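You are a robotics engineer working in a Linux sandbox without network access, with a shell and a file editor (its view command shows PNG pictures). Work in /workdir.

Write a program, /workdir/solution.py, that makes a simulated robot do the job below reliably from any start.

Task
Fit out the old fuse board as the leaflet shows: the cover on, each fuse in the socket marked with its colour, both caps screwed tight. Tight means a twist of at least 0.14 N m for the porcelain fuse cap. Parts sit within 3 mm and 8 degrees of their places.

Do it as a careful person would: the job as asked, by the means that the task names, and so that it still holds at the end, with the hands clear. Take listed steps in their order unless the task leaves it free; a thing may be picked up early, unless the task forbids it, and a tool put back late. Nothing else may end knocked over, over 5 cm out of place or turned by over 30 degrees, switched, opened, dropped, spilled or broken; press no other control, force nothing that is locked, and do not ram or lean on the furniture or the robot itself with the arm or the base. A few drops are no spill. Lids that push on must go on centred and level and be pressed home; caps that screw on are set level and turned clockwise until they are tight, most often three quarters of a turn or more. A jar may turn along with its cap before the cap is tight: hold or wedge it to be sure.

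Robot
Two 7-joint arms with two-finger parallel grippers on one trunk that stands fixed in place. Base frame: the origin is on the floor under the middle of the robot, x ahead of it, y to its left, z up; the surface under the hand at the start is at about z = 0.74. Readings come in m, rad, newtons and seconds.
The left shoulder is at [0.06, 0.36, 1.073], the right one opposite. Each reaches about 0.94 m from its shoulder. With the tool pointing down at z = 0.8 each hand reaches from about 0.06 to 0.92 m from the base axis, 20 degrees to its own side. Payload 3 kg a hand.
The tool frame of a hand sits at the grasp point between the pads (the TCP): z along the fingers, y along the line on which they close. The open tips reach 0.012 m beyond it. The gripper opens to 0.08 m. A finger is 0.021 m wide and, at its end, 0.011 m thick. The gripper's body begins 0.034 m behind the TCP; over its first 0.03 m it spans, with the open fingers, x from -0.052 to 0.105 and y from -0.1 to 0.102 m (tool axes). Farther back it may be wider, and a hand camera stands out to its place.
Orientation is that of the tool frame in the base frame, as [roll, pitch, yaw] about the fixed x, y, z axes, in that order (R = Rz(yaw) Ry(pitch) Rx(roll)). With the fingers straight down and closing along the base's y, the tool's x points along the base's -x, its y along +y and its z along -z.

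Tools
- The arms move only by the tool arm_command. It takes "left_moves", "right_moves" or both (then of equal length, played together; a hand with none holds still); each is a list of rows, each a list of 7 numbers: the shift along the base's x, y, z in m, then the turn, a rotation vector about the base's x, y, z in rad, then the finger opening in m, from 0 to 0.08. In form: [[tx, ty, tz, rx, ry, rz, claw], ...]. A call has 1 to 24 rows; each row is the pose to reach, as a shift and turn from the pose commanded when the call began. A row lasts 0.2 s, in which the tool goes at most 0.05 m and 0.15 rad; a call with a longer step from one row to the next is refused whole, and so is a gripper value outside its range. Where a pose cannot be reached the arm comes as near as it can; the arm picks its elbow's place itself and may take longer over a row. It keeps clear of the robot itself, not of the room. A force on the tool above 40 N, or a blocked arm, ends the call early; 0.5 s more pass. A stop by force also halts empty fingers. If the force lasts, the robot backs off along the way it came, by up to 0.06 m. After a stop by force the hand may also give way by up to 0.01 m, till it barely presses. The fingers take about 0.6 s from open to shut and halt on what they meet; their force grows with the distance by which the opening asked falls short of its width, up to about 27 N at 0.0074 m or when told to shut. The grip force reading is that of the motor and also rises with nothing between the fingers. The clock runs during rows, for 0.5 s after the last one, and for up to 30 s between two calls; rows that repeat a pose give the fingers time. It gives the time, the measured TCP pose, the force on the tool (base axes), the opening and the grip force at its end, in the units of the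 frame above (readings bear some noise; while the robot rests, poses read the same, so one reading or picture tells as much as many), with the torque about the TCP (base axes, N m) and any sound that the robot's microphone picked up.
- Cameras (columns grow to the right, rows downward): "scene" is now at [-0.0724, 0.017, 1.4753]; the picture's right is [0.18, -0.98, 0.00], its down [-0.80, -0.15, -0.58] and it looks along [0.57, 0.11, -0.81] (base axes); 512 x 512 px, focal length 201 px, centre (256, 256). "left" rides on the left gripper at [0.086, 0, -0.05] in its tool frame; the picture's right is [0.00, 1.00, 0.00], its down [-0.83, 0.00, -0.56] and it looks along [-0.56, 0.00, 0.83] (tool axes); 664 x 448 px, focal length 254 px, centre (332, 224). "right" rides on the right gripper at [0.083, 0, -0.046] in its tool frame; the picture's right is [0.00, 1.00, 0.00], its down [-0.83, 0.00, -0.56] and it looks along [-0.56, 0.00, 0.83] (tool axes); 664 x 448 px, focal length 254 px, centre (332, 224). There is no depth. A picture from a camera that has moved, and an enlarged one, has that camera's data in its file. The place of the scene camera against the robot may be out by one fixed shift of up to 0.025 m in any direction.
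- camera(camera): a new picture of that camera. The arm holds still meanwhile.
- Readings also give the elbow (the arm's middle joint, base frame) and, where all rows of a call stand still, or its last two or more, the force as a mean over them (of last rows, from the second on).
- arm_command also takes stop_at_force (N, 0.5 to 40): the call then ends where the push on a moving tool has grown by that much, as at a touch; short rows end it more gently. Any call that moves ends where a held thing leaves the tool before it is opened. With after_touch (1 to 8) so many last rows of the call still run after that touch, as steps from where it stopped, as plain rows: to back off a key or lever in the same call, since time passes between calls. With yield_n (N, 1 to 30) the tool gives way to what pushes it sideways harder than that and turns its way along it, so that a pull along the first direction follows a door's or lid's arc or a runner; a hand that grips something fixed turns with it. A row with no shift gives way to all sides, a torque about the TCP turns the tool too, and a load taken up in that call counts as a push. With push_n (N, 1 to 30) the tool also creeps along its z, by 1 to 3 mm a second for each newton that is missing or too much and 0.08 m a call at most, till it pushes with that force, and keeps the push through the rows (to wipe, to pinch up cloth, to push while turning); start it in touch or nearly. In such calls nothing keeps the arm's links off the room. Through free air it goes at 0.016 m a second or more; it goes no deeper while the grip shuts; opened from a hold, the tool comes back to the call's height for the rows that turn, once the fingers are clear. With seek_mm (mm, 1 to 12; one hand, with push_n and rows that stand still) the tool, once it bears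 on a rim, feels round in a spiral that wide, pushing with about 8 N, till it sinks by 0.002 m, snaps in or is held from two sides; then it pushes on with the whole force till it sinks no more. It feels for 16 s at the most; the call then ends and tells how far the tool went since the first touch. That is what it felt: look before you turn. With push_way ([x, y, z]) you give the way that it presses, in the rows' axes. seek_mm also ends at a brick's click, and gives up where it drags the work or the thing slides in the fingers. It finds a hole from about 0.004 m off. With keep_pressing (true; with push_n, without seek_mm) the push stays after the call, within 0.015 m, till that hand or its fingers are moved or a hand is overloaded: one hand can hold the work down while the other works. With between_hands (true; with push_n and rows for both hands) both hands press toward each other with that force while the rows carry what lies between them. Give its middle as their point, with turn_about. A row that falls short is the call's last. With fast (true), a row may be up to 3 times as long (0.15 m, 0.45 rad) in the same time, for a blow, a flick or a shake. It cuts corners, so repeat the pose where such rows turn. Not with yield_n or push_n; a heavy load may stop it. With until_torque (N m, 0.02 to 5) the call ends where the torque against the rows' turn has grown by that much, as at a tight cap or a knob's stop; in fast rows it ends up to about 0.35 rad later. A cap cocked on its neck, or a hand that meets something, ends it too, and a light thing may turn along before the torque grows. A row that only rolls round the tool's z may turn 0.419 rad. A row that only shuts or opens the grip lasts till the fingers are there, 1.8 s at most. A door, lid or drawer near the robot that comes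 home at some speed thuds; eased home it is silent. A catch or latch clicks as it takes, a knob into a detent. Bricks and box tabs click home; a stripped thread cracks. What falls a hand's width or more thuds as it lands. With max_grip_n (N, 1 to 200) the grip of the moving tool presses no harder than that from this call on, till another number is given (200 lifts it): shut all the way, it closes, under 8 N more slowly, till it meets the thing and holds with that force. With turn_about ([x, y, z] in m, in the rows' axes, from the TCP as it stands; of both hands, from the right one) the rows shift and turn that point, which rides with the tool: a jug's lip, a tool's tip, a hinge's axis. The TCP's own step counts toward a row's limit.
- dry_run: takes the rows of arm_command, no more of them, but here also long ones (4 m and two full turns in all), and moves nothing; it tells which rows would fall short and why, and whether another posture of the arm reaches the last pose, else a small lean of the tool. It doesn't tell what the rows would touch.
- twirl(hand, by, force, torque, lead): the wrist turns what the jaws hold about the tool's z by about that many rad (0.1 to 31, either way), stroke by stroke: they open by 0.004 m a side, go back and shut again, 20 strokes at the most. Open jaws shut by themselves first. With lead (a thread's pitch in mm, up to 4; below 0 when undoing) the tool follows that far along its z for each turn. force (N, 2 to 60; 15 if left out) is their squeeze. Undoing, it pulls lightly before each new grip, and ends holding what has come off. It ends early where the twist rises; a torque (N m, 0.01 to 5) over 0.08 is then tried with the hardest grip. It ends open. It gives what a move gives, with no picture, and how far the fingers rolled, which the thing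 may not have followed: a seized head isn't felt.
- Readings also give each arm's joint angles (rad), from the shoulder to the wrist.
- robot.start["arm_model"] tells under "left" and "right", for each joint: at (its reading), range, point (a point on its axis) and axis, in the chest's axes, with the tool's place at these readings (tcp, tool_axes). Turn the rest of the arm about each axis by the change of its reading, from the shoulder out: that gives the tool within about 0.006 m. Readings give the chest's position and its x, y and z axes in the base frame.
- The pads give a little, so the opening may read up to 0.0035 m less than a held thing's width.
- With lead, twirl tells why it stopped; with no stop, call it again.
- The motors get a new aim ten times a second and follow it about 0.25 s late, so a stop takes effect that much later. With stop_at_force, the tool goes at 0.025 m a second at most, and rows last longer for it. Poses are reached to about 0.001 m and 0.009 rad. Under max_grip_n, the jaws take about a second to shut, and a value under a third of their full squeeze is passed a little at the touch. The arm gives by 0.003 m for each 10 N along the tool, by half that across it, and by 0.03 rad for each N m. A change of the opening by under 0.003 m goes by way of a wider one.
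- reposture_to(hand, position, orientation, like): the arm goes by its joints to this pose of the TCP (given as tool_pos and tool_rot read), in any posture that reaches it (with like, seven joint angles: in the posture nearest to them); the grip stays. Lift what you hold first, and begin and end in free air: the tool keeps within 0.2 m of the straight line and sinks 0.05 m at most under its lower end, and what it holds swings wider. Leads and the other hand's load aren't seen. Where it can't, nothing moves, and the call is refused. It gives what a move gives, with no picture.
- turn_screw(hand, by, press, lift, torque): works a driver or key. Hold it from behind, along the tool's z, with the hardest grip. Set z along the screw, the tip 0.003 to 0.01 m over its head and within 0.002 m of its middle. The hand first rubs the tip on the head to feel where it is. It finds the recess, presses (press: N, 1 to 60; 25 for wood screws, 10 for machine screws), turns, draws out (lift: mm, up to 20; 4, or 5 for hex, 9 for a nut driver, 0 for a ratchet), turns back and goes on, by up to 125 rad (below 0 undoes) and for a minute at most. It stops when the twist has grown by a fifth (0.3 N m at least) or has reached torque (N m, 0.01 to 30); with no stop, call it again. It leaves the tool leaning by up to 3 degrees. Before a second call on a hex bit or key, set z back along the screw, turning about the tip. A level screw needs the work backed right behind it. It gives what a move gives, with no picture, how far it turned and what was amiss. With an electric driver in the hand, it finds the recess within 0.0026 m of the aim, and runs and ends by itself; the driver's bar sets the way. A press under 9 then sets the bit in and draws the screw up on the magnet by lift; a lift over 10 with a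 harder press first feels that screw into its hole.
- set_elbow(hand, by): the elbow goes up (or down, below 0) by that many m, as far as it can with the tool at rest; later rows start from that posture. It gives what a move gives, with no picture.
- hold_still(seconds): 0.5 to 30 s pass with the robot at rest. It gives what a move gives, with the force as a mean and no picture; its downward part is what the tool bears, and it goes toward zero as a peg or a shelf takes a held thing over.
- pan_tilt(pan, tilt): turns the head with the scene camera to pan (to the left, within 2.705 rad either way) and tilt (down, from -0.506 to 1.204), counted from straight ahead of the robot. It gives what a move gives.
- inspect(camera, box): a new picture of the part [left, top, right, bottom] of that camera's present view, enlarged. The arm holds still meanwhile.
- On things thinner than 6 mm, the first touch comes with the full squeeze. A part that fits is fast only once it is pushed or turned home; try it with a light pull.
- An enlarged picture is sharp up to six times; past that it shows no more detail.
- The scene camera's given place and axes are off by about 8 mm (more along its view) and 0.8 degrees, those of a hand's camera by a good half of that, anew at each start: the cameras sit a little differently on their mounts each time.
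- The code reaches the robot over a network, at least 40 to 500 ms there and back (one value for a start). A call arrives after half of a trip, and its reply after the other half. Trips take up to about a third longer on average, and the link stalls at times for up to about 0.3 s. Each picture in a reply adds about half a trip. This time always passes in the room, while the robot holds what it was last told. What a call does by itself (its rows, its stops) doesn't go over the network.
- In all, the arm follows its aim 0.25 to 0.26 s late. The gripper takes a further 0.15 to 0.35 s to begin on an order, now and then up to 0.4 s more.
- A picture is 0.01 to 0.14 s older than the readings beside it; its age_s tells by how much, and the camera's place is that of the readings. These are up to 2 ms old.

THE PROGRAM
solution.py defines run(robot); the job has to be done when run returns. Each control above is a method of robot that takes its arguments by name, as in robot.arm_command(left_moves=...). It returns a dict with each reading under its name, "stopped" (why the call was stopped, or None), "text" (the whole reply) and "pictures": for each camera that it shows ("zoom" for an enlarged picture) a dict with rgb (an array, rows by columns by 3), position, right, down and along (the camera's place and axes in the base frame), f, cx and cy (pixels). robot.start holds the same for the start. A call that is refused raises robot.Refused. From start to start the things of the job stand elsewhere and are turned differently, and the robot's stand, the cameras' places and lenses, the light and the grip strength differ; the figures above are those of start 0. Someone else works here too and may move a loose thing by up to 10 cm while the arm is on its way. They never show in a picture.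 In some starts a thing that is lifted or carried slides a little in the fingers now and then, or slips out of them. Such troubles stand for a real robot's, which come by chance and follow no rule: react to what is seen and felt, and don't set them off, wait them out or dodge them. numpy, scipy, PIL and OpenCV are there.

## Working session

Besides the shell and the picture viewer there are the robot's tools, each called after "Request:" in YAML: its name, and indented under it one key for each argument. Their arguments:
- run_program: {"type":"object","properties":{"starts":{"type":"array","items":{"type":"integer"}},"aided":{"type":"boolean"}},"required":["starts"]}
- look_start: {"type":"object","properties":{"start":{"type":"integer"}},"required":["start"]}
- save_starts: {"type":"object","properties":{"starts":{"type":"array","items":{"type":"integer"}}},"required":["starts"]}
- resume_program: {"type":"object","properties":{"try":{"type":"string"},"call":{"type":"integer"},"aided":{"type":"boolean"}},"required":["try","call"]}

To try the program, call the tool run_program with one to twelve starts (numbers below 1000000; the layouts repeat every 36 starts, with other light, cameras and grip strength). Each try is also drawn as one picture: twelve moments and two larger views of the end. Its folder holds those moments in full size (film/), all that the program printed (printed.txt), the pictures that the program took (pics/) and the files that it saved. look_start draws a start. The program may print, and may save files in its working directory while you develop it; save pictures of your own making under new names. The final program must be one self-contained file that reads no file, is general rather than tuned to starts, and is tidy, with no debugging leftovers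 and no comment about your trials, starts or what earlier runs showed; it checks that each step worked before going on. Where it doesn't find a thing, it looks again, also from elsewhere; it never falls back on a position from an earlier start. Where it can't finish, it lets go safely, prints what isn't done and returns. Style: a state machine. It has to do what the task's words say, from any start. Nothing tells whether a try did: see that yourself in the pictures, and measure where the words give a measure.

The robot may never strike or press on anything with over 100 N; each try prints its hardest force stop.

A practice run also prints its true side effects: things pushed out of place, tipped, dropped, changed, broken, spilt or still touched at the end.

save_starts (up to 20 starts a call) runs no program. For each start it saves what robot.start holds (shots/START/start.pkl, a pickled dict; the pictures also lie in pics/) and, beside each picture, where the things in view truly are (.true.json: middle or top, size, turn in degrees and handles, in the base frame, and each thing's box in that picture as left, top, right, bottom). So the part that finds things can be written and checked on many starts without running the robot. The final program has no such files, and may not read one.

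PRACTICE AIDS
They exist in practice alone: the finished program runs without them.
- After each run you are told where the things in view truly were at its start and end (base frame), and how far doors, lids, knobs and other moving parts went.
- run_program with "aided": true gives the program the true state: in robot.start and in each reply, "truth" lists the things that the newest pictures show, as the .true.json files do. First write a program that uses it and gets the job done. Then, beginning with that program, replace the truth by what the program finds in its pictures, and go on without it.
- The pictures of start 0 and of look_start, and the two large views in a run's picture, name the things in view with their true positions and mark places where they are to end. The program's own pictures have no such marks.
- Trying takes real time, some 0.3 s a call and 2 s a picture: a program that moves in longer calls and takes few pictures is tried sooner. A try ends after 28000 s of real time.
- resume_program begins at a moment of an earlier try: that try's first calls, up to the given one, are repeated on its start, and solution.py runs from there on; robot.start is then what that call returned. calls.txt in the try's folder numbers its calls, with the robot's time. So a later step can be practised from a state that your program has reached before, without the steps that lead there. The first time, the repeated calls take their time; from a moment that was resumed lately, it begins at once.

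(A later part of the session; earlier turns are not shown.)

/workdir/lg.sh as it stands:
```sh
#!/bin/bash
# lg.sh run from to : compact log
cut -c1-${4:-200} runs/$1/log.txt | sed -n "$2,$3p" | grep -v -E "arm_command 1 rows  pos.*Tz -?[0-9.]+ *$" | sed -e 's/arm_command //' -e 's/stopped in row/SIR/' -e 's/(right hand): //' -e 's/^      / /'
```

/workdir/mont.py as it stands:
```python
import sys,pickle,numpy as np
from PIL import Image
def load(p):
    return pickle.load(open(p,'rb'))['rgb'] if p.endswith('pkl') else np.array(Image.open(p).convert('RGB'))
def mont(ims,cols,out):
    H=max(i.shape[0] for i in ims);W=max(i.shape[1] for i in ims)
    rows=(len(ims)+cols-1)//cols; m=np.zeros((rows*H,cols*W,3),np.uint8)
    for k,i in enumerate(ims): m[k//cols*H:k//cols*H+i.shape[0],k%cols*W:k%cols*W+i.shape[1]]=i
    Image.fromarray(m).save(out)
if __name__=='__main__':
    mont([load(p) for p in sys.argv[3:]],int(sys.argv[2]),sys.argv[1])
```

View /workdir/runs/029_start70/film.png

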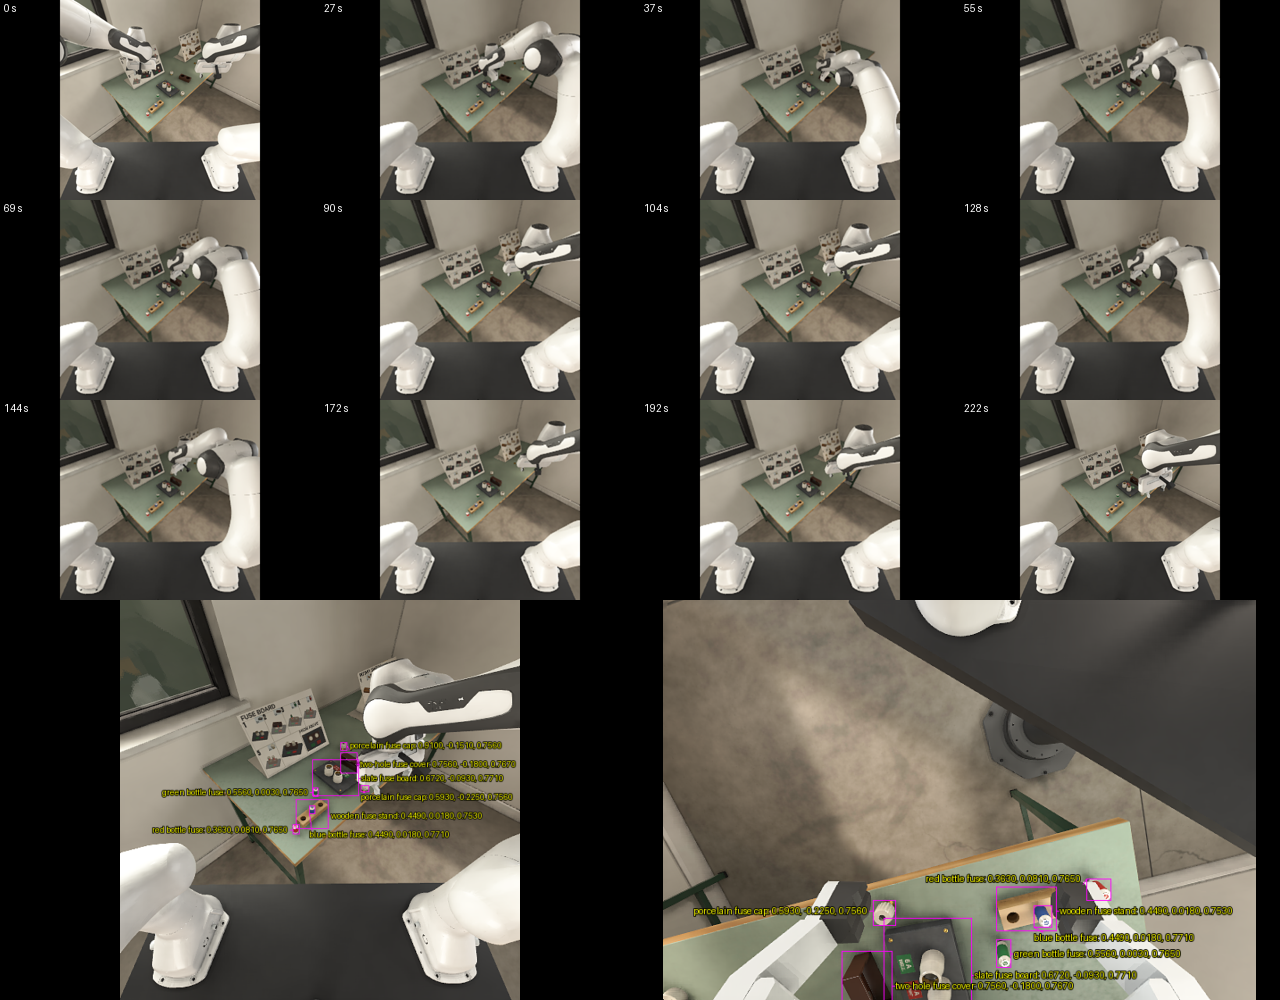

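```bash
cd /workdir && grep -n -E "^[0-9.]+ [A-Z_]+|!!" runs/029_start40/log.txt | tail -50 | cut -c1-150; echo; grep -n -E "left the tool|not in the fingers" runs/029_*/log.txt | cut -c1-330
```

```text
411:311.6 RECOVER [('cap', 'red')]
417:316.4 CHOOSE [('cap', 'red')]
418:316.4 SEARCH [('cap', 'red')]
423:318.4 CHOOSE [('cap', 'red')]
424:  !! Setback('there is no way to take the cap where it stands')
425:318.4 RECOVER [('cap', 'red')]
431:323.1 CHOOSE [('cap', 'red')]
432:323.1 SEARCH [('cap', 'red')]
437:324.8 CHOOSE [('cap', 'red')]
438:  !! Setback('there is no way to take the cap where it stands')
439:324.8 RECOVER [('cap', 'red')]
445:329.0 CHOOSE [('cap', 'red')]
446:329.0 SEARCH [('cap', 'red')]
451:330.7 CHOOSE [('cap', 'red')]
452:  !! Setback('there is no way to take the cap where it stands')
453:330.7 RECOVER [('cap', 'red')]
459:334.6 CHOOSE [('cap', 'red')]
460:334.6 SEARCH [('cap', 'red')]
465:336.2 CHOOSE [('cap', 'red')]
466:  !! Setback('there is no way to take the cap where it stands')
467:336.2 RECOVER [('cap', 'red')]
473:340.2 CHOOSE [('cap', 'red')]
474:340.2 SEARCH [('cap', 'red')]
479:341.9 CHOOSE [('cap', 'red')]
480:  !! Setback('there is no way to take the cap where it stands')
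481:341.9 RECOVER [('cap', 'red')]
487:345.9 CHOOSE [('cap', 'red')]
488:345.9 SEARCH [('cap', 'red')]
493:347.5 CHOOSE [('cap', 'red')]
494:  !! Setback('there is no way to take the cap where it stands')
495:347.5 RECOVER [('cap', 'red')]
501:351.4 CHOOSE [('cap', 'red')]
502:351.4 SEARCH [('cap', 'red')]
507:353.0 CHOOSE [('cap', 'red')]
508:  !! Setback('there is no way to take the cap where it stands')
509:353.0 RECOVER [('cap', 'red')]
515:356.7 CHOOSE [('cap', 'red')]
516:356.7 SEARCH [('cap', 'red')]
530:365.3 CHOOSE [('cap', 'red')]
531:  !! Setback('there is no way to take the cap where it stands')
532:365.3 RECOVER [('cap', 'red')]
538:370.0 CHOOSE [('cap', 'red')]
539:  !! Setback('there is no way to take the cap where it stands')
540:370.0 RECOVER [('cap', 'red')]
546:373.9 CHOOSE [('cap', 'red')]
547:373.9 SEARCH [('cap', 'red')]
552:375.6 CHOOSE [('cap', 'red')]
553:  !! Setback('there is no way to take the cap where it stands')
554:375.6 GIVE_UP [('cap', 'red')]
555:375.6 FINISH [('cap', 'red')]

runs/029_start38/log.txt:51:      56.5 arm_command 2 rows  pos [0.3529, -0.682, 0.8197] gap 0.0002 F [0.3, -0.5, -0.1] Tz 0.02 stopped in row 2 (right hand): the held thing left the tool; the commanded pose is now the 
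runs/029_start38/log.txt:53:  !! Setback('the cover is not in the fingers')
runs/029_start40/log.txt:392:  !! Setback('the cap is not in the fingers')
runs/029_start70/log.txt:43:      43.0 arm_command 6 rows  pos [0.6624, -0.083, 0.8515] gap 0.0000 F [0.6, 0.6, -1.0] Tz 0.02 stopped in row 6 (right hand): the held thing left the tool; the commanded pose is now the 
```

```bash
cd /workdir && ./lg.sh 029_start55 1 70 330 | grep -v "fit\[follow_board\]" | tail -42
```

```text
4.8 SURVEY [('cover', None)]
 8.3 9 rows  pos [0.5602, -0.014, 1.0501] gap 0.0801 F [-0.2, -0.7, 0.4] Tz 0.02  
    v000 whole
    v001 zoom
 10.7 8 rows  pos [0.5135, -0.2221, 1.05] gap 0.0801 F [-0.3, 0.0, -0.5] Tz -0.01  
    v002 whole
    v003 zoom
 13.1 8 rows  pos [0.6677, -0.3761, 1.0494] gap 0.0801 F [0.4, 0.2, 0.6] Tz -0.02  
    v004 whole
    v005 zoom
 fit[fit_mount] board score 0.93 at [0.7315, -0.1524, 0.74] moved [1.9 7.4 0. ] tilt 0.0
 fit[fit_mount] board score 0.93 at [0.7315, -0.1524, 0.74] moved [-0.  0.  0.] tilt 0.0
 20.9 7 rows  pos [0.7324, -0.1516, 0.8809] gap 0.0801 F [0.8, -0.3, 0.3] Tz 0.01  
    v006 whole
 23.4 8 rows  pos [0.7314, -0.1538, 0.8794] gap 0.0801 F [-1.0, 0.6, -0.8] Tz 0.00  
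    v007 whole
 fit[fit_mount] board score 0.93 at [0.7316, -0.1525, 0.74] moved [ 0. -0.  0.] tilt 0.0
 fit[fit_mount] board score 0.93 at [0.7316, -0.1525, 0.74] moved [0. 0. 0.] tilt 0.0
   loose: [('cap', [0.808, -0.35], 1.0), ('cover', [0.89, -0.26], 0.95), ('stand', [0.483, -0.017], 0.95), ('green fuse', [0.648, -0.025], 0.85), ('red fuse', [0.593, -0.086], 0.75), ('cap', [0.63, 0.035], 0.71), ('cap', [1.014, -0.533], 0.62)]
   leaflets: [([0.919, 0.081], 30)] ('green', 'red') [ 1.052  0.886 -2.252  0.161  9.481  3.861]
   cpu 5.7
23.4 CHOOSE [('cover', None)]
   plan: cost 2.31 right pick [ 0.07   0.818  0.77   0.474 -0.16   0.     0.391] gripcost 1.20 spot None
23.4 APPROACH [('cover', None)]
 26.9 6 rows  pos [0.8658, -0.3283, 0.8235] gap 0.0683 F [0.1, 0.1, -0.2] Tz 0.00  
    v008 whole
 fit[approach] cover score 0.77 at [0.8914, -0.2582, 0.739] moved [ 0.7  1.9 -1. ] tilt 0.0
  !! Setback("something is in the hand's way")
26.9 RECOVER [('cover', None)]
 29.9 4 rows  pos [0.8572, -0.3569, 0.8762] gap 0.0683 F [0.6, 0.7, 0.3] Tz 0.02  
 31.3 4 rows  pos [0.8469, -0.3563, 1.0491] gap 0.0683 F [-0.2, 0.3, -0.2] Tz -0.04  
 33.9 10 rows  pos [0.6111, -0.3375, 1.0503] gap 0.0800 F [-0.3, -0.3, -0.9] Tz 0.00  
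    v009 whole
   loose: [('cap', [0.808, -0.349], 1.0), ('stand', [0.483, -0.017], 0.95), ('red fuse', [0.594, -0.088], 0.91), ('cover', [0.89, -0.26], 0.86), ('green fuse', [0.648, -0.025], 0.85), ('cap', [0.631, 0.033], 0.8), ('cap', [1.014, -0.533], 0.62)]
33.9 CHOOSE [('cover', None)]
   plan: cost 2.32 right pick [ 0.071  0.817  0.77   0.473 -0.163  0.     0.383] gripcost 1.20 spot None
33.9 APPROACH [('cover', None)]
 37.9 10 rows  pos [0.867, -0.3296, 0.823] gap 0.0680 F [0.8, -0.7, -0.7] Tz -0.01  
    v010 whole
 fit[approach] cover score 0.76 at [0.8913, -0.2581, 0.7387] moved [ 0.8  2.5 -1.3] tilt 0.0
  !! Setback("something is in the hand's way")
37.9 RECOVER [('cover', None)]
```

```bash
cd /workdir && ./lg.sh 029_start40 355 412 420 | grep -v "fit\[follow_board\]"; echo ======; grep -n -E "^[0-9.]+ [A-Z_]+|!!|loose" runs/029_start47/log.txt | cut -c1-420 | sed -n '1,14p;58,84p'
```

```text
282.1 CHECK [('cap', 'green')]
 285.3 11 rows  pos [0.6493, -0.0438, 0.8775] gap 0.0439 F [-0.1, 0.5, -0.1] Tz -0.01  
    v036 whole
 288.6 11 rows  pos [0.6452, -0.0429, 0.8774] gap 0.0439 F [0.8, -0.5, -0.5] Tz 0.00  
    v037 whole
 fit[seen_in_place] cap score 0.73 at [0.6469, -0.0453, 0.7917] moved [-0.  -0.7 -0.8] tilt 2.0
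 fit[seen_in_place] cap score 0.73 at [0.647, -0.0454, 0.7917] moved [ 0.  -0.7 -4.8] tilt 2.1
 fit[seen_in_place] cap score 0.73 at [0.6471, -0.0457, 0.7917] moved [ 0.2 -1.  -8.8] tilt 2.9
 fit[seen_in_place] cap score 0.13 at [0.6472, -0.0449, 0.7991] moved [ 0.3 -0.3 -5.4] tilt 1.3
 fit[seen_in_place] cap score 0.13 at [0.6459, -0.0444, 0.8116] moved [-1.   0.2  3.1] tilt 2.7
288.6 NEXT_STEP [('cap', 'green')]
288.6 CHOOSE [('cap', 'red')]
   plan: cost 0.44 right pick [ 0.731  0.799  0.761  0.2   -0.     0.     0.054] gripcost 0.30 spot None
288.6 APPROACH [('cap', 'red')]
 292.9 11 rows  pos [0.657, 0.1604, 0.8181] gap 0.0475 F [0.1, 0.5, 0.3] Tz -0.03  
    v038 whole
 fit[approach] cap score 0.72 at [0.6553, 0.173, 0.7403] moved [ 0.  -0.3  0.3] tilt 0.0
   loose: [('stand', [0.519, 0.088], 0.99), ('cap', [0.655, 0.173], 0.72), ('cap', [1.039, -0.43], 0.57), ('cap', [1.073, -0.447], 0.46)]
292.9 GRASP [('cap', 'red')]
 297.5 2 rows {'stop_at_force': 4} pos [0.6552, 0.1714, 0.7652] gap 0.0475 F [-0.6, 0.5, 0.2] Tz -0.01  
    v039 zoom
 fit[grasp] cap score 0.56 at [0.6551, 0.1728, 0.7401] moved [-0.2 -0.2 -0.3] tilt 0.0
 298.7 3 rows {'stop_at_force': 4} pos [0.6535, 0.1736, 0.7622] gap 0.0475 F [-0.1, -0.3, 0.4] Tz 0.00  
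 301.4 2 rows  pos [0.6533, 0.1741, 0.8213] gap 0.0002 F [0.6, 0.0, 0.5] Tz -0.03  
301.4 CARRY [('cap', 'red')]
  !! Setback('the cap is not in the fingers')
301.4 RECOVER [('cap', 'red')]
 304.0 4 rows  pos [0.6526, 0.1629, 0.8811] gap 0.0398 F [-0.3, -0.5, 0.2] Tz 0.02  
 305.4 4 rows  pos [0.6461, 0.1572, 1.0488] gap 0.0398 F [0.0, 0.2, 0.1] Tz 0.00  
 307.6 7 rows  pos [0.4628, 0.0013, 1.0504] gap 0.0800 F [-0.1, -0.1, -0.3] Tz -0.04  
    v040 whole
   loose: [('stand', [0.519, 0.088], 0.99), ('cap', [1.039, -0.43], 0.57), ('cap', [1.073, -0.447], 0.46)]
307.6 CHOOSE [('cap', 'red')]
  !! Setback('there is no way to take the cap where it stands')
307.6 RECOVER [('cap', 'red')]
 311.6 4 rows  pos [0.349, -0.1032, 1.0536] gap 0.0800 F [-0.2, 0.3, -0.4] Tz 0.02  
    v041 whole
   loose: [('stand', [0.519, 0.088], 0.99), ('cap', [1.073, -0.447], 0.46), ('other', [1.039, -0.43], 0.4)]
311.6 CHOOSE [('cap', 'red')]
  !! Setback('there is no way to take the cap where it stands')
311.6 RECOVER [('cap', 'red')]
======
1:0.0 FIND_BOARD [('cover', None)]
6:7.5 SURVEY [('cover', None)]
24:   loose: [('cover', [0.405, -0.424], 1.0), ('cap', [0.574, -0.243], 0.8), ('green fuse', [0.497, 0.0], 0.71), ('red fuse', [0.541, 0.001], 0.66), ('cap', [0.381, -0.697], 0.52), ('stand', [0.381, 0.018], 0.42)]
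27:35.2 CHOOSE [('cover', None)]
29:35.2 APPROACH [('cover', None)]
33:  !! Setback('the cover is not where it was seen')
34:39.2 RECOVER [('cover', None)]
41:   loose: [('cover', [0.482, -0.387], 0.98), ('green fuse', [0.497, 0.0], 0.71), ('red fuse', [0.541, 0.001], 0.66), ('cap', [0.573, -0.244], 0.6), ('cap', [0.381, -0.697], 0.52), ('stand', [0.381, 0.018], 0.42)]
42:48.5 CHOOSE [('cover', None)]
44:48.5 APPROACH [('cover', None)]
49:   loose: [('cover', [0.482, -0.386], 0.87), ('green fuse', [0.497, 0.0], 0.71), ('red fuse', [0.541, 0.001], 0.66), ('cap', [0.573, -0.244], 0.6), ('cap', [0.381, -0.697], 0.52), ('stand', [0.381, 0.018], 0.42)]
50:54.6 GRASP [('cover', None)]
58:65.3 CARRY [('cover', None)]
69:68.3 INSERT [('cover', None)]
381:368.5 CHOOSE [('cap', 'red')]
383:368.5 SEARCH [('cap', 'red')]
390:   loose: [('stand', [0.381, 0.045], 0.84), ('cap', [0.51, 0.128], 0.72), ('stand', [0.381, 0.018], 0.42)]
391:375.5 CHOOSE [('cap', 'red')]
393:375.5 APPROACH [('cap', 'red')]
405:  !! Setback('the cap is not where it was seen')
406:380.3 RECOVER [('cap', 'red')]
413:   loose: [('stand', [0.381, 0.045], 0.84), ('stand', [0.381, 0.018], 0.42)]
414:388.6 CHOOSE [('cap', 'red')]
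416:388.6 SEARCH [('cap', 'red')]
438:  !! Setback('the cap is nowhere to be seen')
439:411.7 RECOVER [('cap', 'red')]
444:   loose: [('stand', [0.381, 0.045], 0.84), ('stand', [0.381, 0.018], 0.42)]
445:414.8 CHOOSE [('cap', 'red')]
447:414.8 SEARCH [('cap', 'red')]
469:  !! Setback('the cap is nowhere to be seen')
470:438.1 RECOVER [('cap', 'red')]
475:   loose: [('stand', [0.381, 0.045], 0.84), ('stand', [0.381, 0.018], 0.42)]
476:441.1 CHOOSE [('cap', 'red')]
478:441.1 SEARCH [('cap', 'red')]
497:   loose: [('stand', [0.381, 0.045], 0.84), ('stand', [0.381, 0.018], 0.42), ('cap', [0.389, -0.716], 0.41)]
498:460.3 CHOOSE [('cap', 'red')]
500:460.3 APPROACH [('cap', 'red')]
512:  !! Setback('the cap is not where it was seen')
513:464.0 RECOVER [('cap', 'red')]
530:   loose: [('stand', [0.381, 0.045], 0.84), ('cap', [0.379, -0.727], 0.42), ('stand', [0.381, 0.018], 0.42)]
531:471.5 CHOOSE [('cap', 'red')]
```

```bash
cd /workdir && cat ov.py devlib.py t15.py | head -120; cat slides.py
```

```text
# overlay: python3 ov.py out.png  run:vNNN:kind:x,y,z[,yaw] ...
import sys
from tl import *
def one(spec):
    parts=spec.split(':'); v=vload(f'runs/{parts[0]}/v{int(parts[1]):03d}.pkl')
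    if len(parts)==2: return np.uint8(v.rgb)
    c=[float(x) for x in parts[3].split(',')]
    th=S.Thing(parts[2].replace('_',' '),S.frame(c[:3],(0,0,np.radians(c[3]) if len(c)>3 else 0)))
    im=overlay(v,[th],1); im[v.masked>0]=im[v.masked>0]*0.7
    return im
if __name__=='__main__': mont([one(s) for s in sys.argv[3:]],int(sys.argv[2]),sys.argv[1])
import numpy as np, pickle
from scipy.spatial.transform import Rotation as Rot
from PIL import Image
def pose(r,h): return np.array(r[h+'_tool_pos']), Rot.from_euler('xyz',r[h+'_tool_rot'])
def down(yaw,tilt=0): return Rot.from_euler('z',yaw)*Rot.from_rotvec([0,-tilt,0])*Rot.from_euler('xyz',[np.pi,0,np.pi])
class A:
    def __init__(s,robot):
        s.robot=robot; s.r=robot.start if "left_tool_pos" in robot.start else robot.hold_still(seconds=0.5); s.cmd={h:pose(s.r,h) for h in('left','right')}; s.g={h:0.08 for h in('left','right')}; s.n=0
    def move(s,h,p,R=None,g=None,step=0.045,hold=0,**k):
        p0,R0=s.cmd[h]
        if R is None: R=R0
        if g is None: g=s.g[h]
        d=np.array(p)-p0; rv=(R*R0.inv()).as_rotvec()
        n=int(max(1,np.ceil(np.linalg.norm(d)/step),np.ceil(np.linalg.norm(rv)/0.14)))
        n=min(n,24-hold)
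        rows=[list(d*(i+1)/n)+list(rv*(i+1)/n)+[g] for i in range(n)]
        rows+=[rows[-1]]*hold
        s.r=s.robot.arm_command(**{h+'_moves':rows},**k)
        s.g[h]=g
        s.cmd[h]=(np.array(p,float),R)
        if s.r['stopped'] or k.get('push_n'): s.cmd[h]=pose(s.r,h)
        return s.r
    def show(s,h,tag=''):
        r=s.r; p,R=pose(r,h)
        extra=[l for l in r['text'].split('\n') if not l.startswith(('left_','right_','chest','head','t:')) and 'joints allow' not in l]
        print(tag,'t',r['t'],p,'err',np.round((p-s.cmd[h][0])*1000,1),np.round((R*s.cmd[h][1].inv()).as_rotvec(),3),'F',r[h+'_ft_force'],'T',r[h+'_ft_torque'],'op',r[h+'_opening'],r[h+'_gripper_force'],extra and ' '.join(extra)[:260].replace('the commanded pose now lies on the row','').replace('the force on the tool changed by as much as was asked','FORCE'))
    def pic(s,h,name,pt=None,zoom=4,full=True):
        out=None
        if full:
            r=s.robot.camera(camera=h); p=dict(r['pictures'][h]); p['reading']={k:v for k,v in r.items() if k not in('pictures',)}; save(p,name); s.last=p
        if pt is not None:
            p=s.last; v=np.array(pt)-p['position']; u=p['cx']+p['f']*v@p['right']/(v@p['along']); w=p['cy']+p['f']*v@p['down']/(v@p['along'])
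            W,H=664/zoom,448/zoom; u=min(max(u,W/2),664-W/2); w=min(max(w,H/2),448-H/2)
            r=s.robot.inspect(camera=h,box=[int(u-W/2),int(w-H/2),int(u+W/2),int(w+H/2)]); p=dict(r['pictures']['zoom']); p['reading']={k:v for k,v in r.items() if k not in('pictures',)}; save(p,name+'z')
    def look(s,h,pt,yaw,tilt,dist):
        R=down(yaw,tilt); cam=np.array([0.085,0,-0.048]); al=np.array([-0.563,0,0.826])
        return s.move(h,np.array(pt)-R.apply(cam+al*dist),R,hold=2)
def save(p,name):
    pickle.dump(p,open(name+'.pkl','wb'))
def tru(r,name):
    return [t for t in r['truth'] if name in t['name']]
class B(A):
    def go(s,h,p,R=None,g=None,step=0.03,fine=0,**k):
        q,Q=pose(s.r,h)
        if R is None: R=s.cmd[h][1]
        if g is None: g=s.g[h]
        p=np.array(p,float)
        for i in range(1+(6 if fine else 0)):
            q,Q=pose(s.r,h); e=p-q; w=(R*Q.inv()).as_rotvec()
            if i and np.linalg.norm(e[:2])<fine and abs(e[2])<0.001: break
            if i: e=e*0.7; w=w*(np.linalg.norm(w)>0.008)
            n=min(24,int(max(np.linalg.norm(e)/step,np.linalg.norm(w)/0.12))+1)
            s.r=s.robot.arm_command(**{h+'_moves':[list(map(float,np.r_[e*(j+1)/n,w*(j+1)/n,g])) for j in range(n)]},**k)
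            if s.r['stopped']: break
        s.g[h]=g; s.cmd[h]=(p,R); return s.r
    def grip(s,h,g,n=1,**k):
        s.r=s.robot.arm_command(**{h+'_moves':[[0,0,0,0,0,0,g]]*n},**k); s.g[h]=g
    def rel(s,h,rows,**k):
        s.r=s.robot.arm_command(**{h+'_moves':[list(map(float,r))+[s.g[h]] for r in rows]},**k)
    def pic(s,h,name,pt=None,zoom=4,full=True):
        r=s.robot.camera(camera=h); p=dict(r['pictures'][h]); p['reading']={k:v for k,v in s.r.items() if k not in('pictures',)}; p['hand']=h; save(p,name)
        if pt is not None:
            v=np.array(pt)-p['position']; u=p['cx']+p['f']*v@p['right']/(v@p['along']); w=p['cy']+p['f']*v@p['down']/(v@p['along'])
            W,H=664/zoom,448/zoom; u=min(max(u,W/2),664-W/2); w=min(max(w,H/2),448-H/2)
            r=s.robot.inspect(camera=h,box=[int(u-W/2),int(w-H/2),int(u+W/2),int(w+H/2)]); q=dict(r['pictures']['zoom']); q['reading']=p['reading']; q['hand']=h; save(q,name+'z')
# fallen detection on the saved drop views
import sys,time
from tl import *
T={'027_start1':([16,17,18,21,22,23,34,35,36,39,40,41],{'red fuse':[(0.581,0.031,21)],'green fuse':[(0.661,0.075,16)],'cap':[(0.488,-0.016,34),(0.73,0.024,39)]}),
'027_start3':([23,24,25,28,29,30,33,34,35],{'red fuse':[(0.543,0.037,23)],'cap':[(0.583,-0.061,28),(0.523,-0.234,33)]}),
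'027_start8':([26,27,28,31,32,33],{'cap':[(0.489,-0.025,26),(0.467,-0.409,31)]}),
'027_start12':([23,24,25,28,29,30,33,34,35],{'red fuse':[(0.419,0.084,23)],'cap':[(0.558,-0.207,28),(0.633,-0.002,33)]}),
'027_start14':([27,28,29,34,35,36],{'cap':[(0.546,-0.116,27),(0.428,-0.113,34)]})}
for run,(vs,tr) in T.items():
    for n in vs:
        v=vload(f'runs/{run}/v{n:03d}.pkl'); p=pickle.load(open(f'runs/{run}/v{n:03d}.pkl','rb'))
        kind=p['step'][0][0]
        b=S.Thing('board',p['board'][0],shape=p['board'][1]); v.hide(b.points[b.points[:,2]>0.79].tolist()+(b.points[b.points[:,2]>0.79]*(1,1,0)+(0,0,0.761)).tolist() and np.vstack([b.points[b.points[:,2]>0.79],b.points[b.points[:,2]>0.79]*(1,1,0)+(0,0,0.761)]))
        t0=time.time(); out=[]
        for si,st in enumerate(S.stances(kind)):
            for g in S.LEVELS:
                for th in S.detect(v,kind,st,g):
                    loc=S.apply(S.inverse(b.pose),th.middle); on=abs(loc[0])<0.1 and abs(loc[1])<0.065
                    if on!=(g=='slate') or th.score<0.35: continue
                    d=min(np.hypot(th.middle[0]-x,th.middle[1]-y) for x,y,_ in tr[kind])
                    out.append((th.score,'%s%s %.2f %s'%('ULC'[si],g[0],th.score,'d%.0f'%(d*1000) if d<0.05 else '(%.2f %.2f)'%tuple(th.middle[:2]))))
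        print(run[4:],n,kind,'%.1fs'%(time.time()-t0),' | '.join(s for _,s in sorted(out,reverse=True)[:8]))
import glob,re,sys,numpy as np
for f in sorted(glob.glob('runs/*/log.txt')):
    if len(sys.argv)>1 and f[5:8]<sys.argv[1]: continue
    L=open(f).read().split('\n'); out=[]; i=0
    while i<len(L):
        if 'fit[measure_hold]' in L[i]:
            g=[]
            while 'fit[measure_hold]' in L[i]:
                m=re.search(r'\] (.*) score ([\d.]+) at \[(.*?)\] moved \[(.*?)\] tilt ([\d.]+)',L[i]); g.append((float(m[2]),np.array(eval(m[3])),np.array([float(x) for x in m[4].split()]),m[1],float(m[5]))); i+=1
            start=g[0][1]*1000-g[0][2]; b=max(g,key=lambda e:e[0]); d=b[1]*1000-start
            out.append('%s %.1f/%.1f/%.0f(%.2f)'%(b[3][:3],d[2],np.hypot(*d[:2]),b[4],b[0]))
        elif 'left the tool' in L[i]: out.append('DROP'); i+=1
        else: i+=1
    if out: print(f[5:-8],'  '.join(out))
```

```bash
cd /workdir && cat tl.py crop.py sim.py; python3 ov.py o.png 2 029_start40:40 029_start40:41 029_start47:0 029_start47:2; sed -n '381,413p' runs/029_start47/log.txt | cut -c1-200
```

```text
import pickle,numpy as np,cv2,json,time
from scipy.spatial.transform import Rotation
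import main as S
from tr import truth
from mont import mont
np.set_printoptions(precision=2,suppress=True,linewidth=200)
KIND={'slate fuse board':'board','two-hole fuse cover':'cover','red bottle fuse':'red fuse','green bottle fuse':'green fuse','porcelain fuse cap':'cap','wooden fuse stand':'stand'}
def toolpose(r,h): return S.frame(r[h+'_tool_pos'],Rotation.from_euler('xyz',r[h+'_tool_rot']).as_rotvec())
def startview(s,h):
    st=pickle.load(open(f'shots/{s}/start.pkl','rb'))
    return S.View(st['pictures'][h],toolpose(st,h),st[h+'_opening'],np.zeros(6))
def pklview(f,mount):
    p=pickle.load(open(f,'rb')); r=p['reading']; h=p.get('hand','right')
    if h+'_tool_pos' in r: return S.View(p,toolpose(r,h),r[h+'_opening'],mount)
    v=S.View(p,np.eye(4),0.08,mount)
    cam=np.eye(4); cam[:3,:3]=np.array([[0,1,0],[-.8267,0,-.5625],[-.5625,0,.8267]]).T; cam[:3,3]=(0.0864,0,-0.05); v.tool=v.given@np.linalg.inv(cam); return v
def things(s):
    return [S.Thing(KIND[t['name']],S.frame((*t['centre'][:2],S.TABLE),(0,0,np.radians(t['yaw'])))) for t in truth(s) if t['name'] in KIND]
def overlay(v,ths,scale=2,crop=None,pad=25):
    im=cv2.resize(np.uint8(v.rgb),None,fx=scale,fy=scale,interpolation=cv2.INTER_CUBIC); allp=[]
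    for th in ths:
        pts,n,seen,cl=v.edges(th,2); px=v.project(S.apply(th.pose,pts)); allp.append(px)
        for p,q,c in zip(px,seen,cl):
            good=c>0.5 and np.linalg.norm(p-q)<1.3
            cv2.circle(im,tuple(np.int32(((p+.5)*scale-.5)*16)),16,(0,255,255) if good else (255,0,255),-1,cv2.LINE_AA,4)
    if crop:
        a=np.vstack(allp); lo=np.maximum((a.min(0)-pad)*scale,0).astype(int); hi=((a.max(0)+pad)*scale).astype(int); im=im[lo[1]:hi[1],lo[0]:hi[0]]
    return im
def vload(f,mount=None):
    p=pickle.load(open(f,'rb')); g=p['given']
    pic=dict(rgb=p['rgb'],f=p['focal'],cx=p['centre'][0]+.5,cy=p['centre'][1]+.5,position=g[:3,3],right=g[:3,0],down=g[:3,1],along=g[:3,2])
    v=S.View(pic,p['tool'],p['gap'],p['mount'].copy() if mount is None else mount); v.t=p['t']; v.side=p['side']; return v
# crop.py out cols run:N:cx,cy,half ...
import sys
from tl import *
ims=[]
for s in sys.argv[3:]:
    r,n,c=s.split(':'); x,y,h=map(int,c.split(',')); im=np.uint8(vload(f'runs/{r}/v{int(n):03d}.pkl').rgb)[max(0,y-h):y+h,max(0,x-h):x+h]
    ims.append(cv2.resize(im,(400,400),interpolation=cv2.INTER_CUBIC))
mont(ims,int(sys.argv[2]),sys.argv[1])
from tl import *
class R:
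    def __init__(s,n): s.start=pickle.load(open(f'shots/{n}/start.pkl','rb'))
    class Refused(Exception): pass
def job(n):
    J=S.Job(R(n)); th=things(n); B=[t for t in th if t.kind=='board'][0]
    J.scene=S.Scene(B); J.scene.loose=[t for t in th if t is not B]
    for t in J.scene.loose: t.score=1
    J.scene.leaflets=[S.Thing('leaflet',S.frame((*t['centre'][:2],S.TABLE),(0,0,np.radians(t['yaw']+90)))) for t in truth(n) if 'leaflet' in t['name']]
    J.scene.bare[:]=1
    return J
368.5 CHOOSE [('cap', 'red')]
   plan: cost 0.09 right pick [-0.837  0.481  0.759  0.    -0.     0.     0.052] gripcost 0.00 spot None
368.5 SEARCH [('cap', 'red')]
      372.8 arm_command 11 rows  pos [0.3751, -0.1985, 1.0504] gap 0.0801 F [0.9, -0.8, 0.5] Tz -0.02  
    v043 whole
      fit[follow_board] board score 0.91 at [0.4531, -0.1612, 0.74] moved [1.4 0.3 0. ] tilt 0.0
      375.5 arm_command 3 rows  pos [0.449, -0.2464, 1.0491] gap 0.0801 F [1.4, -0.1, -0.7] Tz 0.00  
    v044 whole
      fit[follow_board] board score 0.91 at [0.453, -0.161, 0.74] moved [-0.1  0.2  0. ] tilt 0.0
   loose: [('stand', [0.381, 0.045], 0.84), ('cap', [0.51, 0.128], 0.72), ('stand', [0.381, 0.018], 0.42)]
375.5 CHOOSE [('cap', 'red')]
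   plan: cost 0.09 right pick [ 0.826  0.665  0.759  0.    -0.     0.    -0.04 ] gripcost 0.00 spot None
375.5 APPROACH [('cap', 'red')]
      380.3 arm_command 11 rows  pos [0.5102, 0.1293, 0.8187] gap 0.0480 F [-0.9, 0.7, 0.1] Tz 0.01  
    v045 whole
      fit[follow_board] board score 0.00 at [0.453, -0.161, 0.74] moved [0. 0. 0.] tilt 0.0
      fit[follow_board] board score 0.00 at [0.453, -0.175, 0.74] moved [0. 0. 0.] tilt 0.0
      fit[follow_board] board score 0.00 at [0.453, -0.147, 0.74] moved [0. 0. 0.] tilt 0.0
      fit[follow_board] board score 0.00 at [0.439, -0.161, 0.74] moved [0. 0. 0.] tilt 0.0
      fit[follow_board] board score 0.00 at [0.439, -0.175, 0.74] moved [0. 0. 0.] tilt 0.0
      fit[follow_board] board score 0.00 at [0.439, -0.147, 0.74] moved [0. 0. 0.] tilt 0.0
      fit[follow_board] board score 0.00 at [0.467, -0.161, 0.74] moved [0. 0. 0.] tilt 0.0
      fit[follow_board] board score 0.00 at [0.467, -0.175, 0.74] moved [0. 0. 0.] tilt 0.0
      fit[follow_board] board score 0.00 at [0.467, -0.147, 0.74] moved [0. 0. 0.] tilt 0.0
  !! Setback('the cap is not where it was seen')
380.3 RECOVER [('cap', 'red')]
      382.3 arm_command 1 rows  pos [0.5103, 0.1291, 0.8186] gap 0.0480 F [0.4, 0.7, 0.8] Tz 0.02  
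      384.0 arm_command 4 rows  pos [0.51, 0.1287, 0.8795] gap 0.0480 F [0.9, 0.2, -0.7] Tz 0.00  
      385.7 arm_command 4 rows  pos [0.5101, 0.1273, 1.049] gap 0.0480 F [-0.6, 0.4, -0.1] Tz -0.02  
      388.6 arm_command 6 rows  pos [0.3365, -0.0581, 1.0501] gap 0.0801 F [0.0, 0.1, -0.6] Tz 0.01  
    v046 whole
      fit[follow_board] board score 0.95 at [0.4519, -0.1612, 0.74] moved [-1.2 -0.2  0. ] tilt 0.0
   loose: [('stand', [0.381, 0.045], 0.84), ('stand', [0.381, 0.018], 0.42)]
```

View /workdir/o.png

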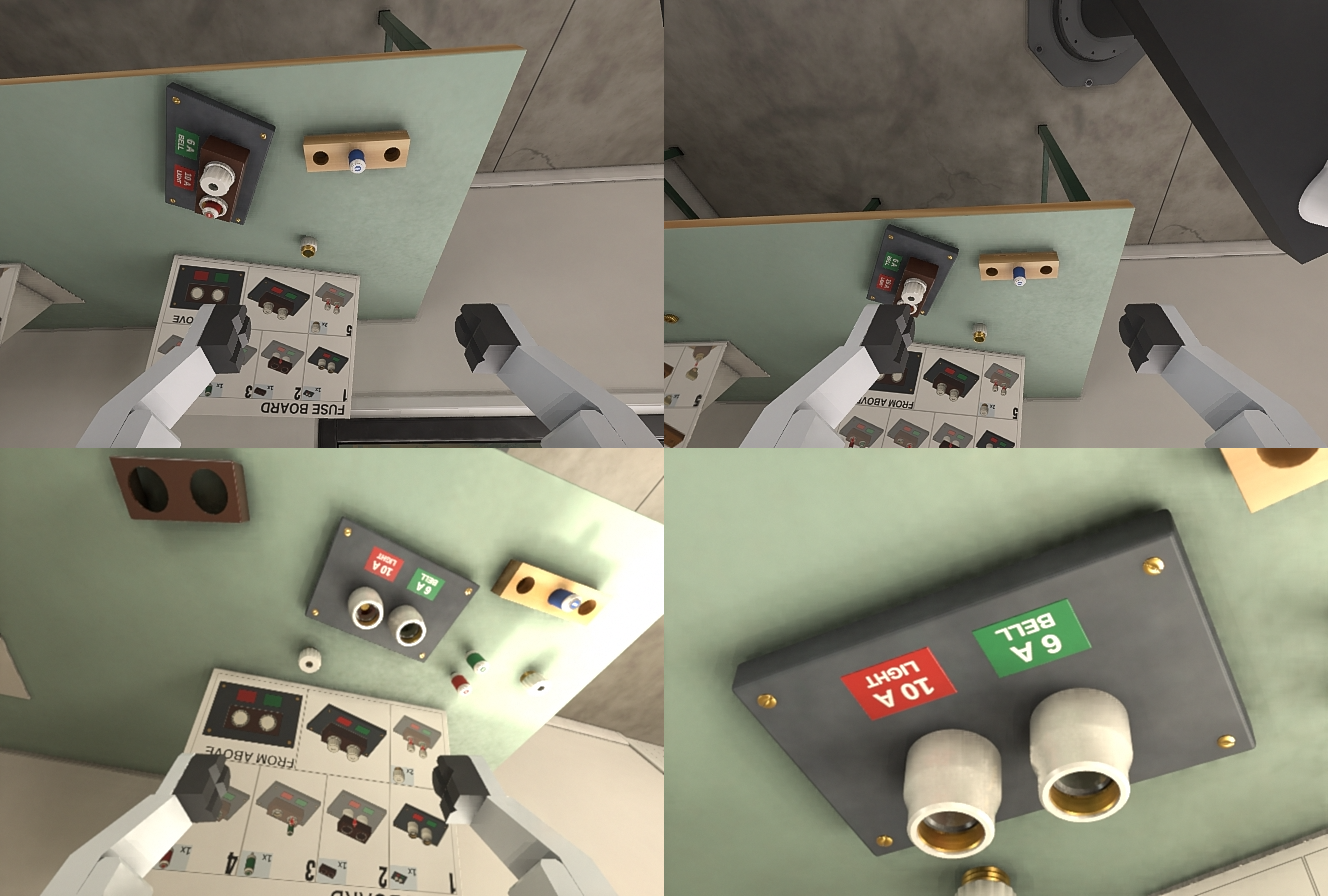

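```bash
cd /workdir && python3 ov.py o.png 2 029_start47:44 029_start47:45 029_start47:46 029_start70:11
```

```text
(no output)
```

View /workdir/o.png

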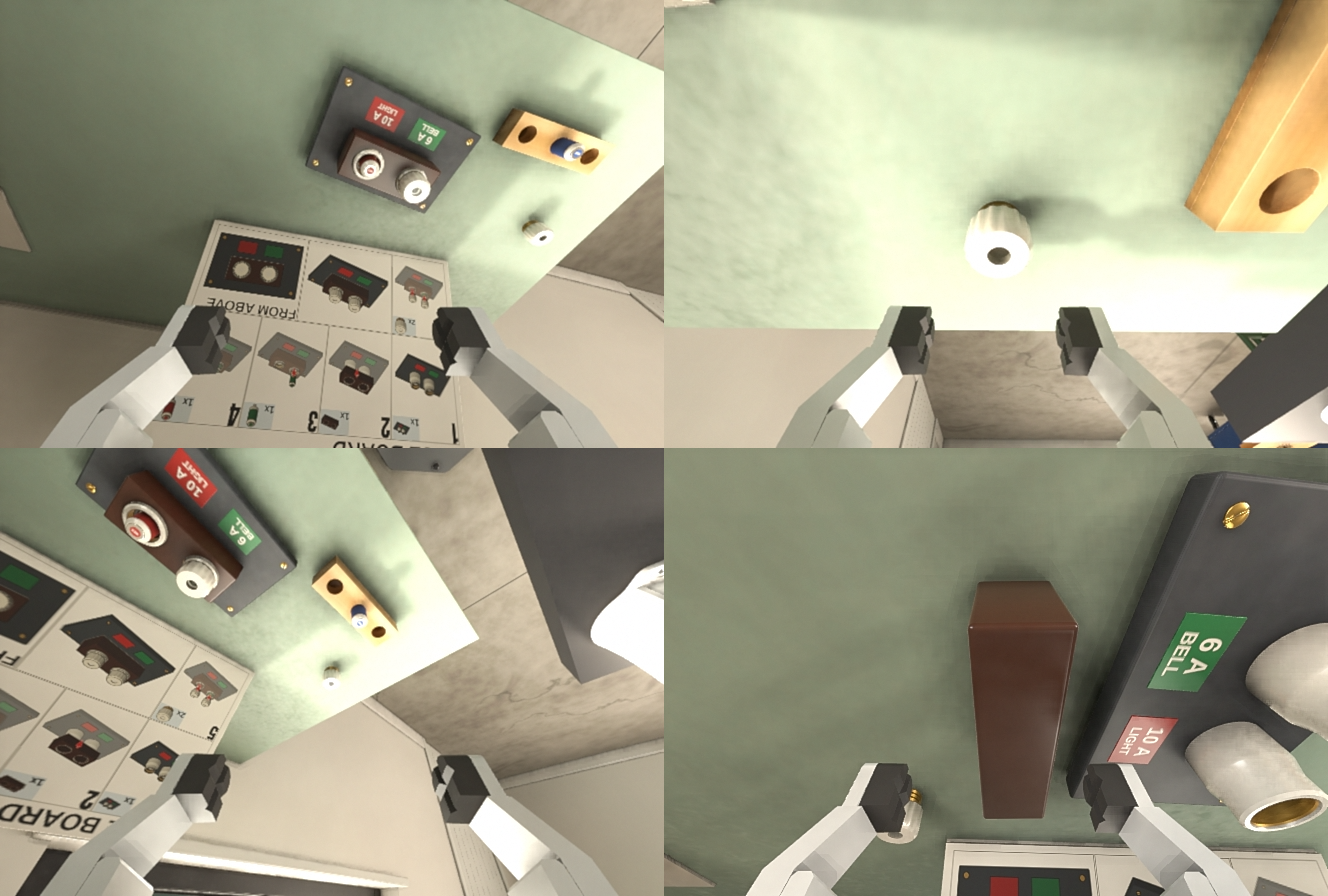

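Request:
save_starts:
  starts: [100,101,102,103,104,105,106,107,108,109,110,111,112,113,114,115,116,117,118,119]

```text
shots/100: start.pkl, pics/000_scene.true.json, pics/000_right.true.json, pics/000_left.true.json
shots/101: start.pkl, pics/000_scene.true.json, pics/000_right.true.json, pics/000_left.true.json
shots/102: start.pkl, pics/000_scene.true.json, pics/000_right.true.json, pics/000_left.true.json
shots/103: start.pkl, pics/000_scene.true.json, pics/000_right.true.json, pics/000_left.true.json
shots/104: start.pkl, pics/000_scene.true.json, pics/000_right.true.json, pics/000_left.true.json
shots/105: start.pkl, pics/000_scene.true.json, pics/000_right.true.json, pics/000_left.true.json
shots/106: start.pkl, pics/000_scene.true.json, pics/000_right.true.json, pics/000_left.true.json
shots/107: start.pkl, pics/000_scene.true.json, pics/000_right.true.json, pics/000_left.true.json
shots/108: start.pkl, pics/000_scene.true.json, pics/000_right.true.json, pics/000_left.true.json
shots/109: start.pkl, pics/000_scene.true.json, pics/000_right.true.json, pics/000_left.true.json
shots/110: start.pkl, pics/000_scene.true.json, pics/000_right.true.json, pics/000_left.true.json
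shots/111: start.pkl, pics/000_scene.true.json, pics/000_right.true.json, pics/000_left.true.json
shots/112: start.pkl, pics/000_scene.true.json, pics/000_right.true.json, pics/000_left.true.json
shots/113: start.pkl, pics/000_scene.true.json, pics/000_right.true.json, pics/000_left.true.json
shots/114: start.pkl, pics/000_scene.true.json, pics/000_right.true.json, pics/000_left.true.json
shots/115: start.pkl, pics/000_scene.true.json, pics/000_right.true.json, pics/000_left.true.json
shots/116: start.pkl, pics/000_scene.true.json, pics/000_right.true.json, pics/000_left.true.json
shots/117: start.pkl, pics/000_scene.true.json, pics/000_right.true.json, pics/000_left.true.json
shots/118: start.pkl, pics/000_scene.true.json, pics/000_right.true.json, pics/000_left.true.json
shots/119: start.pkl, pics/000_scene.true.json, pics/000_right.true.json, pics/000_left.true.json
```

Request:
save_starts:
  starts: [120,121,122,123,124,125,126,127,128,129,130,131,132,133,134,135,136,137,138,139]

```text
shots/120: start.pkl, pics/000_scene.true.json, pics/000_right.true.json, pics/000_left.true.json
shots/121: start.pkl, pics/000_scene.true.json, pics/000_right.true.json, pics/000_left.true.json
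shots/122: start.pkl, pics/000_scene.true.json, pics/000_right.true.json, pics/000_left.true.json
shots/123: start.pkl, pics/000_scene.true.json, pics/000_right.true.json, pics/000_left.true.json
shots/124: start.pkl, pics/000_scene.true.json, pics/000_right.true.json, pics/000_left.true.json
shots/125: start.pkl, pics/000_scene.true.json, pics/000_right.true.json, pics/000_left.true.json
shots/126: start.pkl, pics/000_scene.true.json, pics/000_right.true.json, pics/000_left.true.json
shots/127: start.pkl, pics/000_scene.true.json, pics/000_right.true.json, pics/000_left.true.json
shots/128: start.pkl, pics/000_scene.true.json, pics/000_right.true.json, pics/000_left.true.json
shots/129: start.pkl, pics/000_scene.true.json, pics/000_right.true.json, pics/000_left.true.json
shots/130: start.pkl, pics/000_scene.true.json, pics/000_right.true.json, pics/000_left.true.json
shots/131: start.pkl, pics/000_scene.true.json, pics/000_right.true.json, pics/000_left.true.json
shots/132: start.pkl, pics/000_scene.true.json, pics/000_right.true.json, pics/000_left.true.json
shots/133: start.pkl, pics/000_scene.true.json, pics/000_right.true.json, pics/000_left.true.json
shots/134: start.pkl, pics/000_scene.true.json, pics/000_right.true.json, pics/000_left.true.json
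shots/135: start.pkl, pics/000_scene.true.json, pics/000_right.true.json, pics/000_left.true.json
shots/136: start.pkl, pics/000_scene.true.json, pics/000_right.true.json, pics/000_left.true.json
shots/137: start.pkl, pics/000_scene.true.json, pics/000_right.true.json, pics/000_left.true.json
shots/138: start.pkl, pics/000_scene.true.json, pics/000_right.true.json, pics/000_left.true.json
shots/139: start.pkl, pics/000_scene.true.json, pics/000_right.true.json, pics/000_left.true.json
```

Request:
save_starts:
  starts: [140,141,142,143,144,145,146,147,148,149,150,151,152,153,154,155,156,157,158,159]

```text
shots/140: start.pkl, pics/000_scene.true.json, pics/000_right.true.json, pics/000_left.true.json
shots/141: start.pkl, pics/000_scene.true.json, pics/000_right.true.json, pics/000_left.true.json
shots/142: start.pkl, pics/000_scene.true.json, pics/000_right.true.json, pics/000_left.true.json
shots/143: start.pkl, pics/000_scene.true.json, pics/000_right.true.json, pics/000_left.true.json
shots/144: start.pkl, pics/000_scene.true.json, pics/000_right.true.json, pics/000_left.true.json
shots/145: start.pkl, pics/000_scene.true.json, pics/000_right.true.json, pics/000_left.true.json
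shots/146: start.pkl, pics/000_scene.true.json, pics/000_right.true.json, pics/000_left.true.json
shots/147: start.pkl, pics/000_scene.true.json, pics/000_right.true.json, pics/000_left.true.json
shots/148: start.pkl, pics/000_scene.true.json, pics/000_right.true.json, pics/000_left.true.json
shots/149: start.pkl, pics/000_scene.true.json, pics/000_right.true.json, pics/000_left.true.json
shots/150: start.pkl, pics/000_scene.true.json, pics/000_right.true.json, pics/000_left.true.json
shots/151: start.pkl, pics/000_scene.true.json, pics/000_right.true.json, pics/000_left.true.json
shots/152: start.pkl, pics/000_scene.true.json, pics/000_right.true.json, pics/000_left.true.json
shots/153: start.pkl, pics/000_scene.true.json, pics/000_right.true.json, pics/000_left.true.json
shots/154: start.pkl, pics/000_scene.true.json, pics/000_right.true.json, pics/000_left.true.json
shots/155: start.pkl, pics/000_scene.true.json, pics/000_right.true.json, pics/000_left.true.json
shots/156: start.pkl, pics/000_scene.true.json, pics/000_right.true.json, pics/000_left.true.json
shots/157: start.pkl, pics/000_scene.true.json, pics/000_right.true.json, pics/000_left.true.json
shots/158: start.pkl, pics/000_scene.true.json, pics/000_right.true.json, pics/000_left.true.json
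shots/159: start.pkl, pics/000_scene.true.json, pics/000_right.true.json, pics/000_left.true.json
```

Request:
save_starts:
  starts: [160,161,162,163,164,165,166,167,168,169,170,171,172,173,174,175,176,177,178,179]

```text
shots/160: start.pkl, pics/000_scene.true.json, pics/000_right.true.json, pics/000_left.true.json
shots/161: start.pkl, pics/000_scene.true.json, pics/000_right.true.json, pics/000_left.true.json
shots/162: start.pkl, pics/000_scene.true.json, pics/000_right.true.json, pics/000_left.true.json
shots/163: start.pkl, pics/000_scene.true.json, pics/000_right.true.json, pics/000_left.true.json
shots/164: start.pkl, pics/000_scene.true.json, pics/000_right.true.json, pics/000_left.true.json
shots/165: start.pkl, pics/000_scene.true.json, pics/000_right.true.json, pics/000_left.true.json
shots/166: start.pkl, pics/000_scene.true.json, pics/000_right.true.json, pics/000_left.true.json
shots/167: start.pkl, pics/000_scene.true.json, pics/000_right.true.json, pics/000_left.true.json
shots/168: start.pkl, pics/000_scene.true.json, pics/000_right.true.json, pics/000_left.true.json
shots/169: start.pkl, pics/000_scene.true.json, pics/000_right.true.json, pics/000_left.true.json
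shots/170: start.pkl, pics/000_scene.true.json, pics/000_right.true.json, pics/000_left.true.json
shots/171: start.pkl, pics/000_scene.true.json, pics/000_right.true.json, pics/000_left.true.json
shots/172: start.pkl, pics/000_scene.true.json, pics/000_right.true.json, pics/000_left.true.json
shots/173: start.pkl, pics/000_scene.true.json, pics/000_right.true.json, pics/000_left.true.json
shots/174: start.pkl, pics/000_scene.true.json, pics/000_right.true.json, pics/000_left.true.json
shots/175: start.pkl, pics/000_scene.true.json, pics/000_right.true.json, pics/000_left.true.json
shots/176: start.pkl, pics/000_scene.true.json, pics/000_right.true.json, pics/000_left.true.json
shots/177: start.pkl, pics/000_scene.true.json, pics/000_right.true.json, pics/000_left.true.json
shots/178: start.pkl, pics/000_scene.true.json, pics/000_right.true.json, pics/000_left.true.json
shots/179: start.pkl, pics/000_scene.true.json, pics/000_right.true.json, pics/000_left.true.json
```

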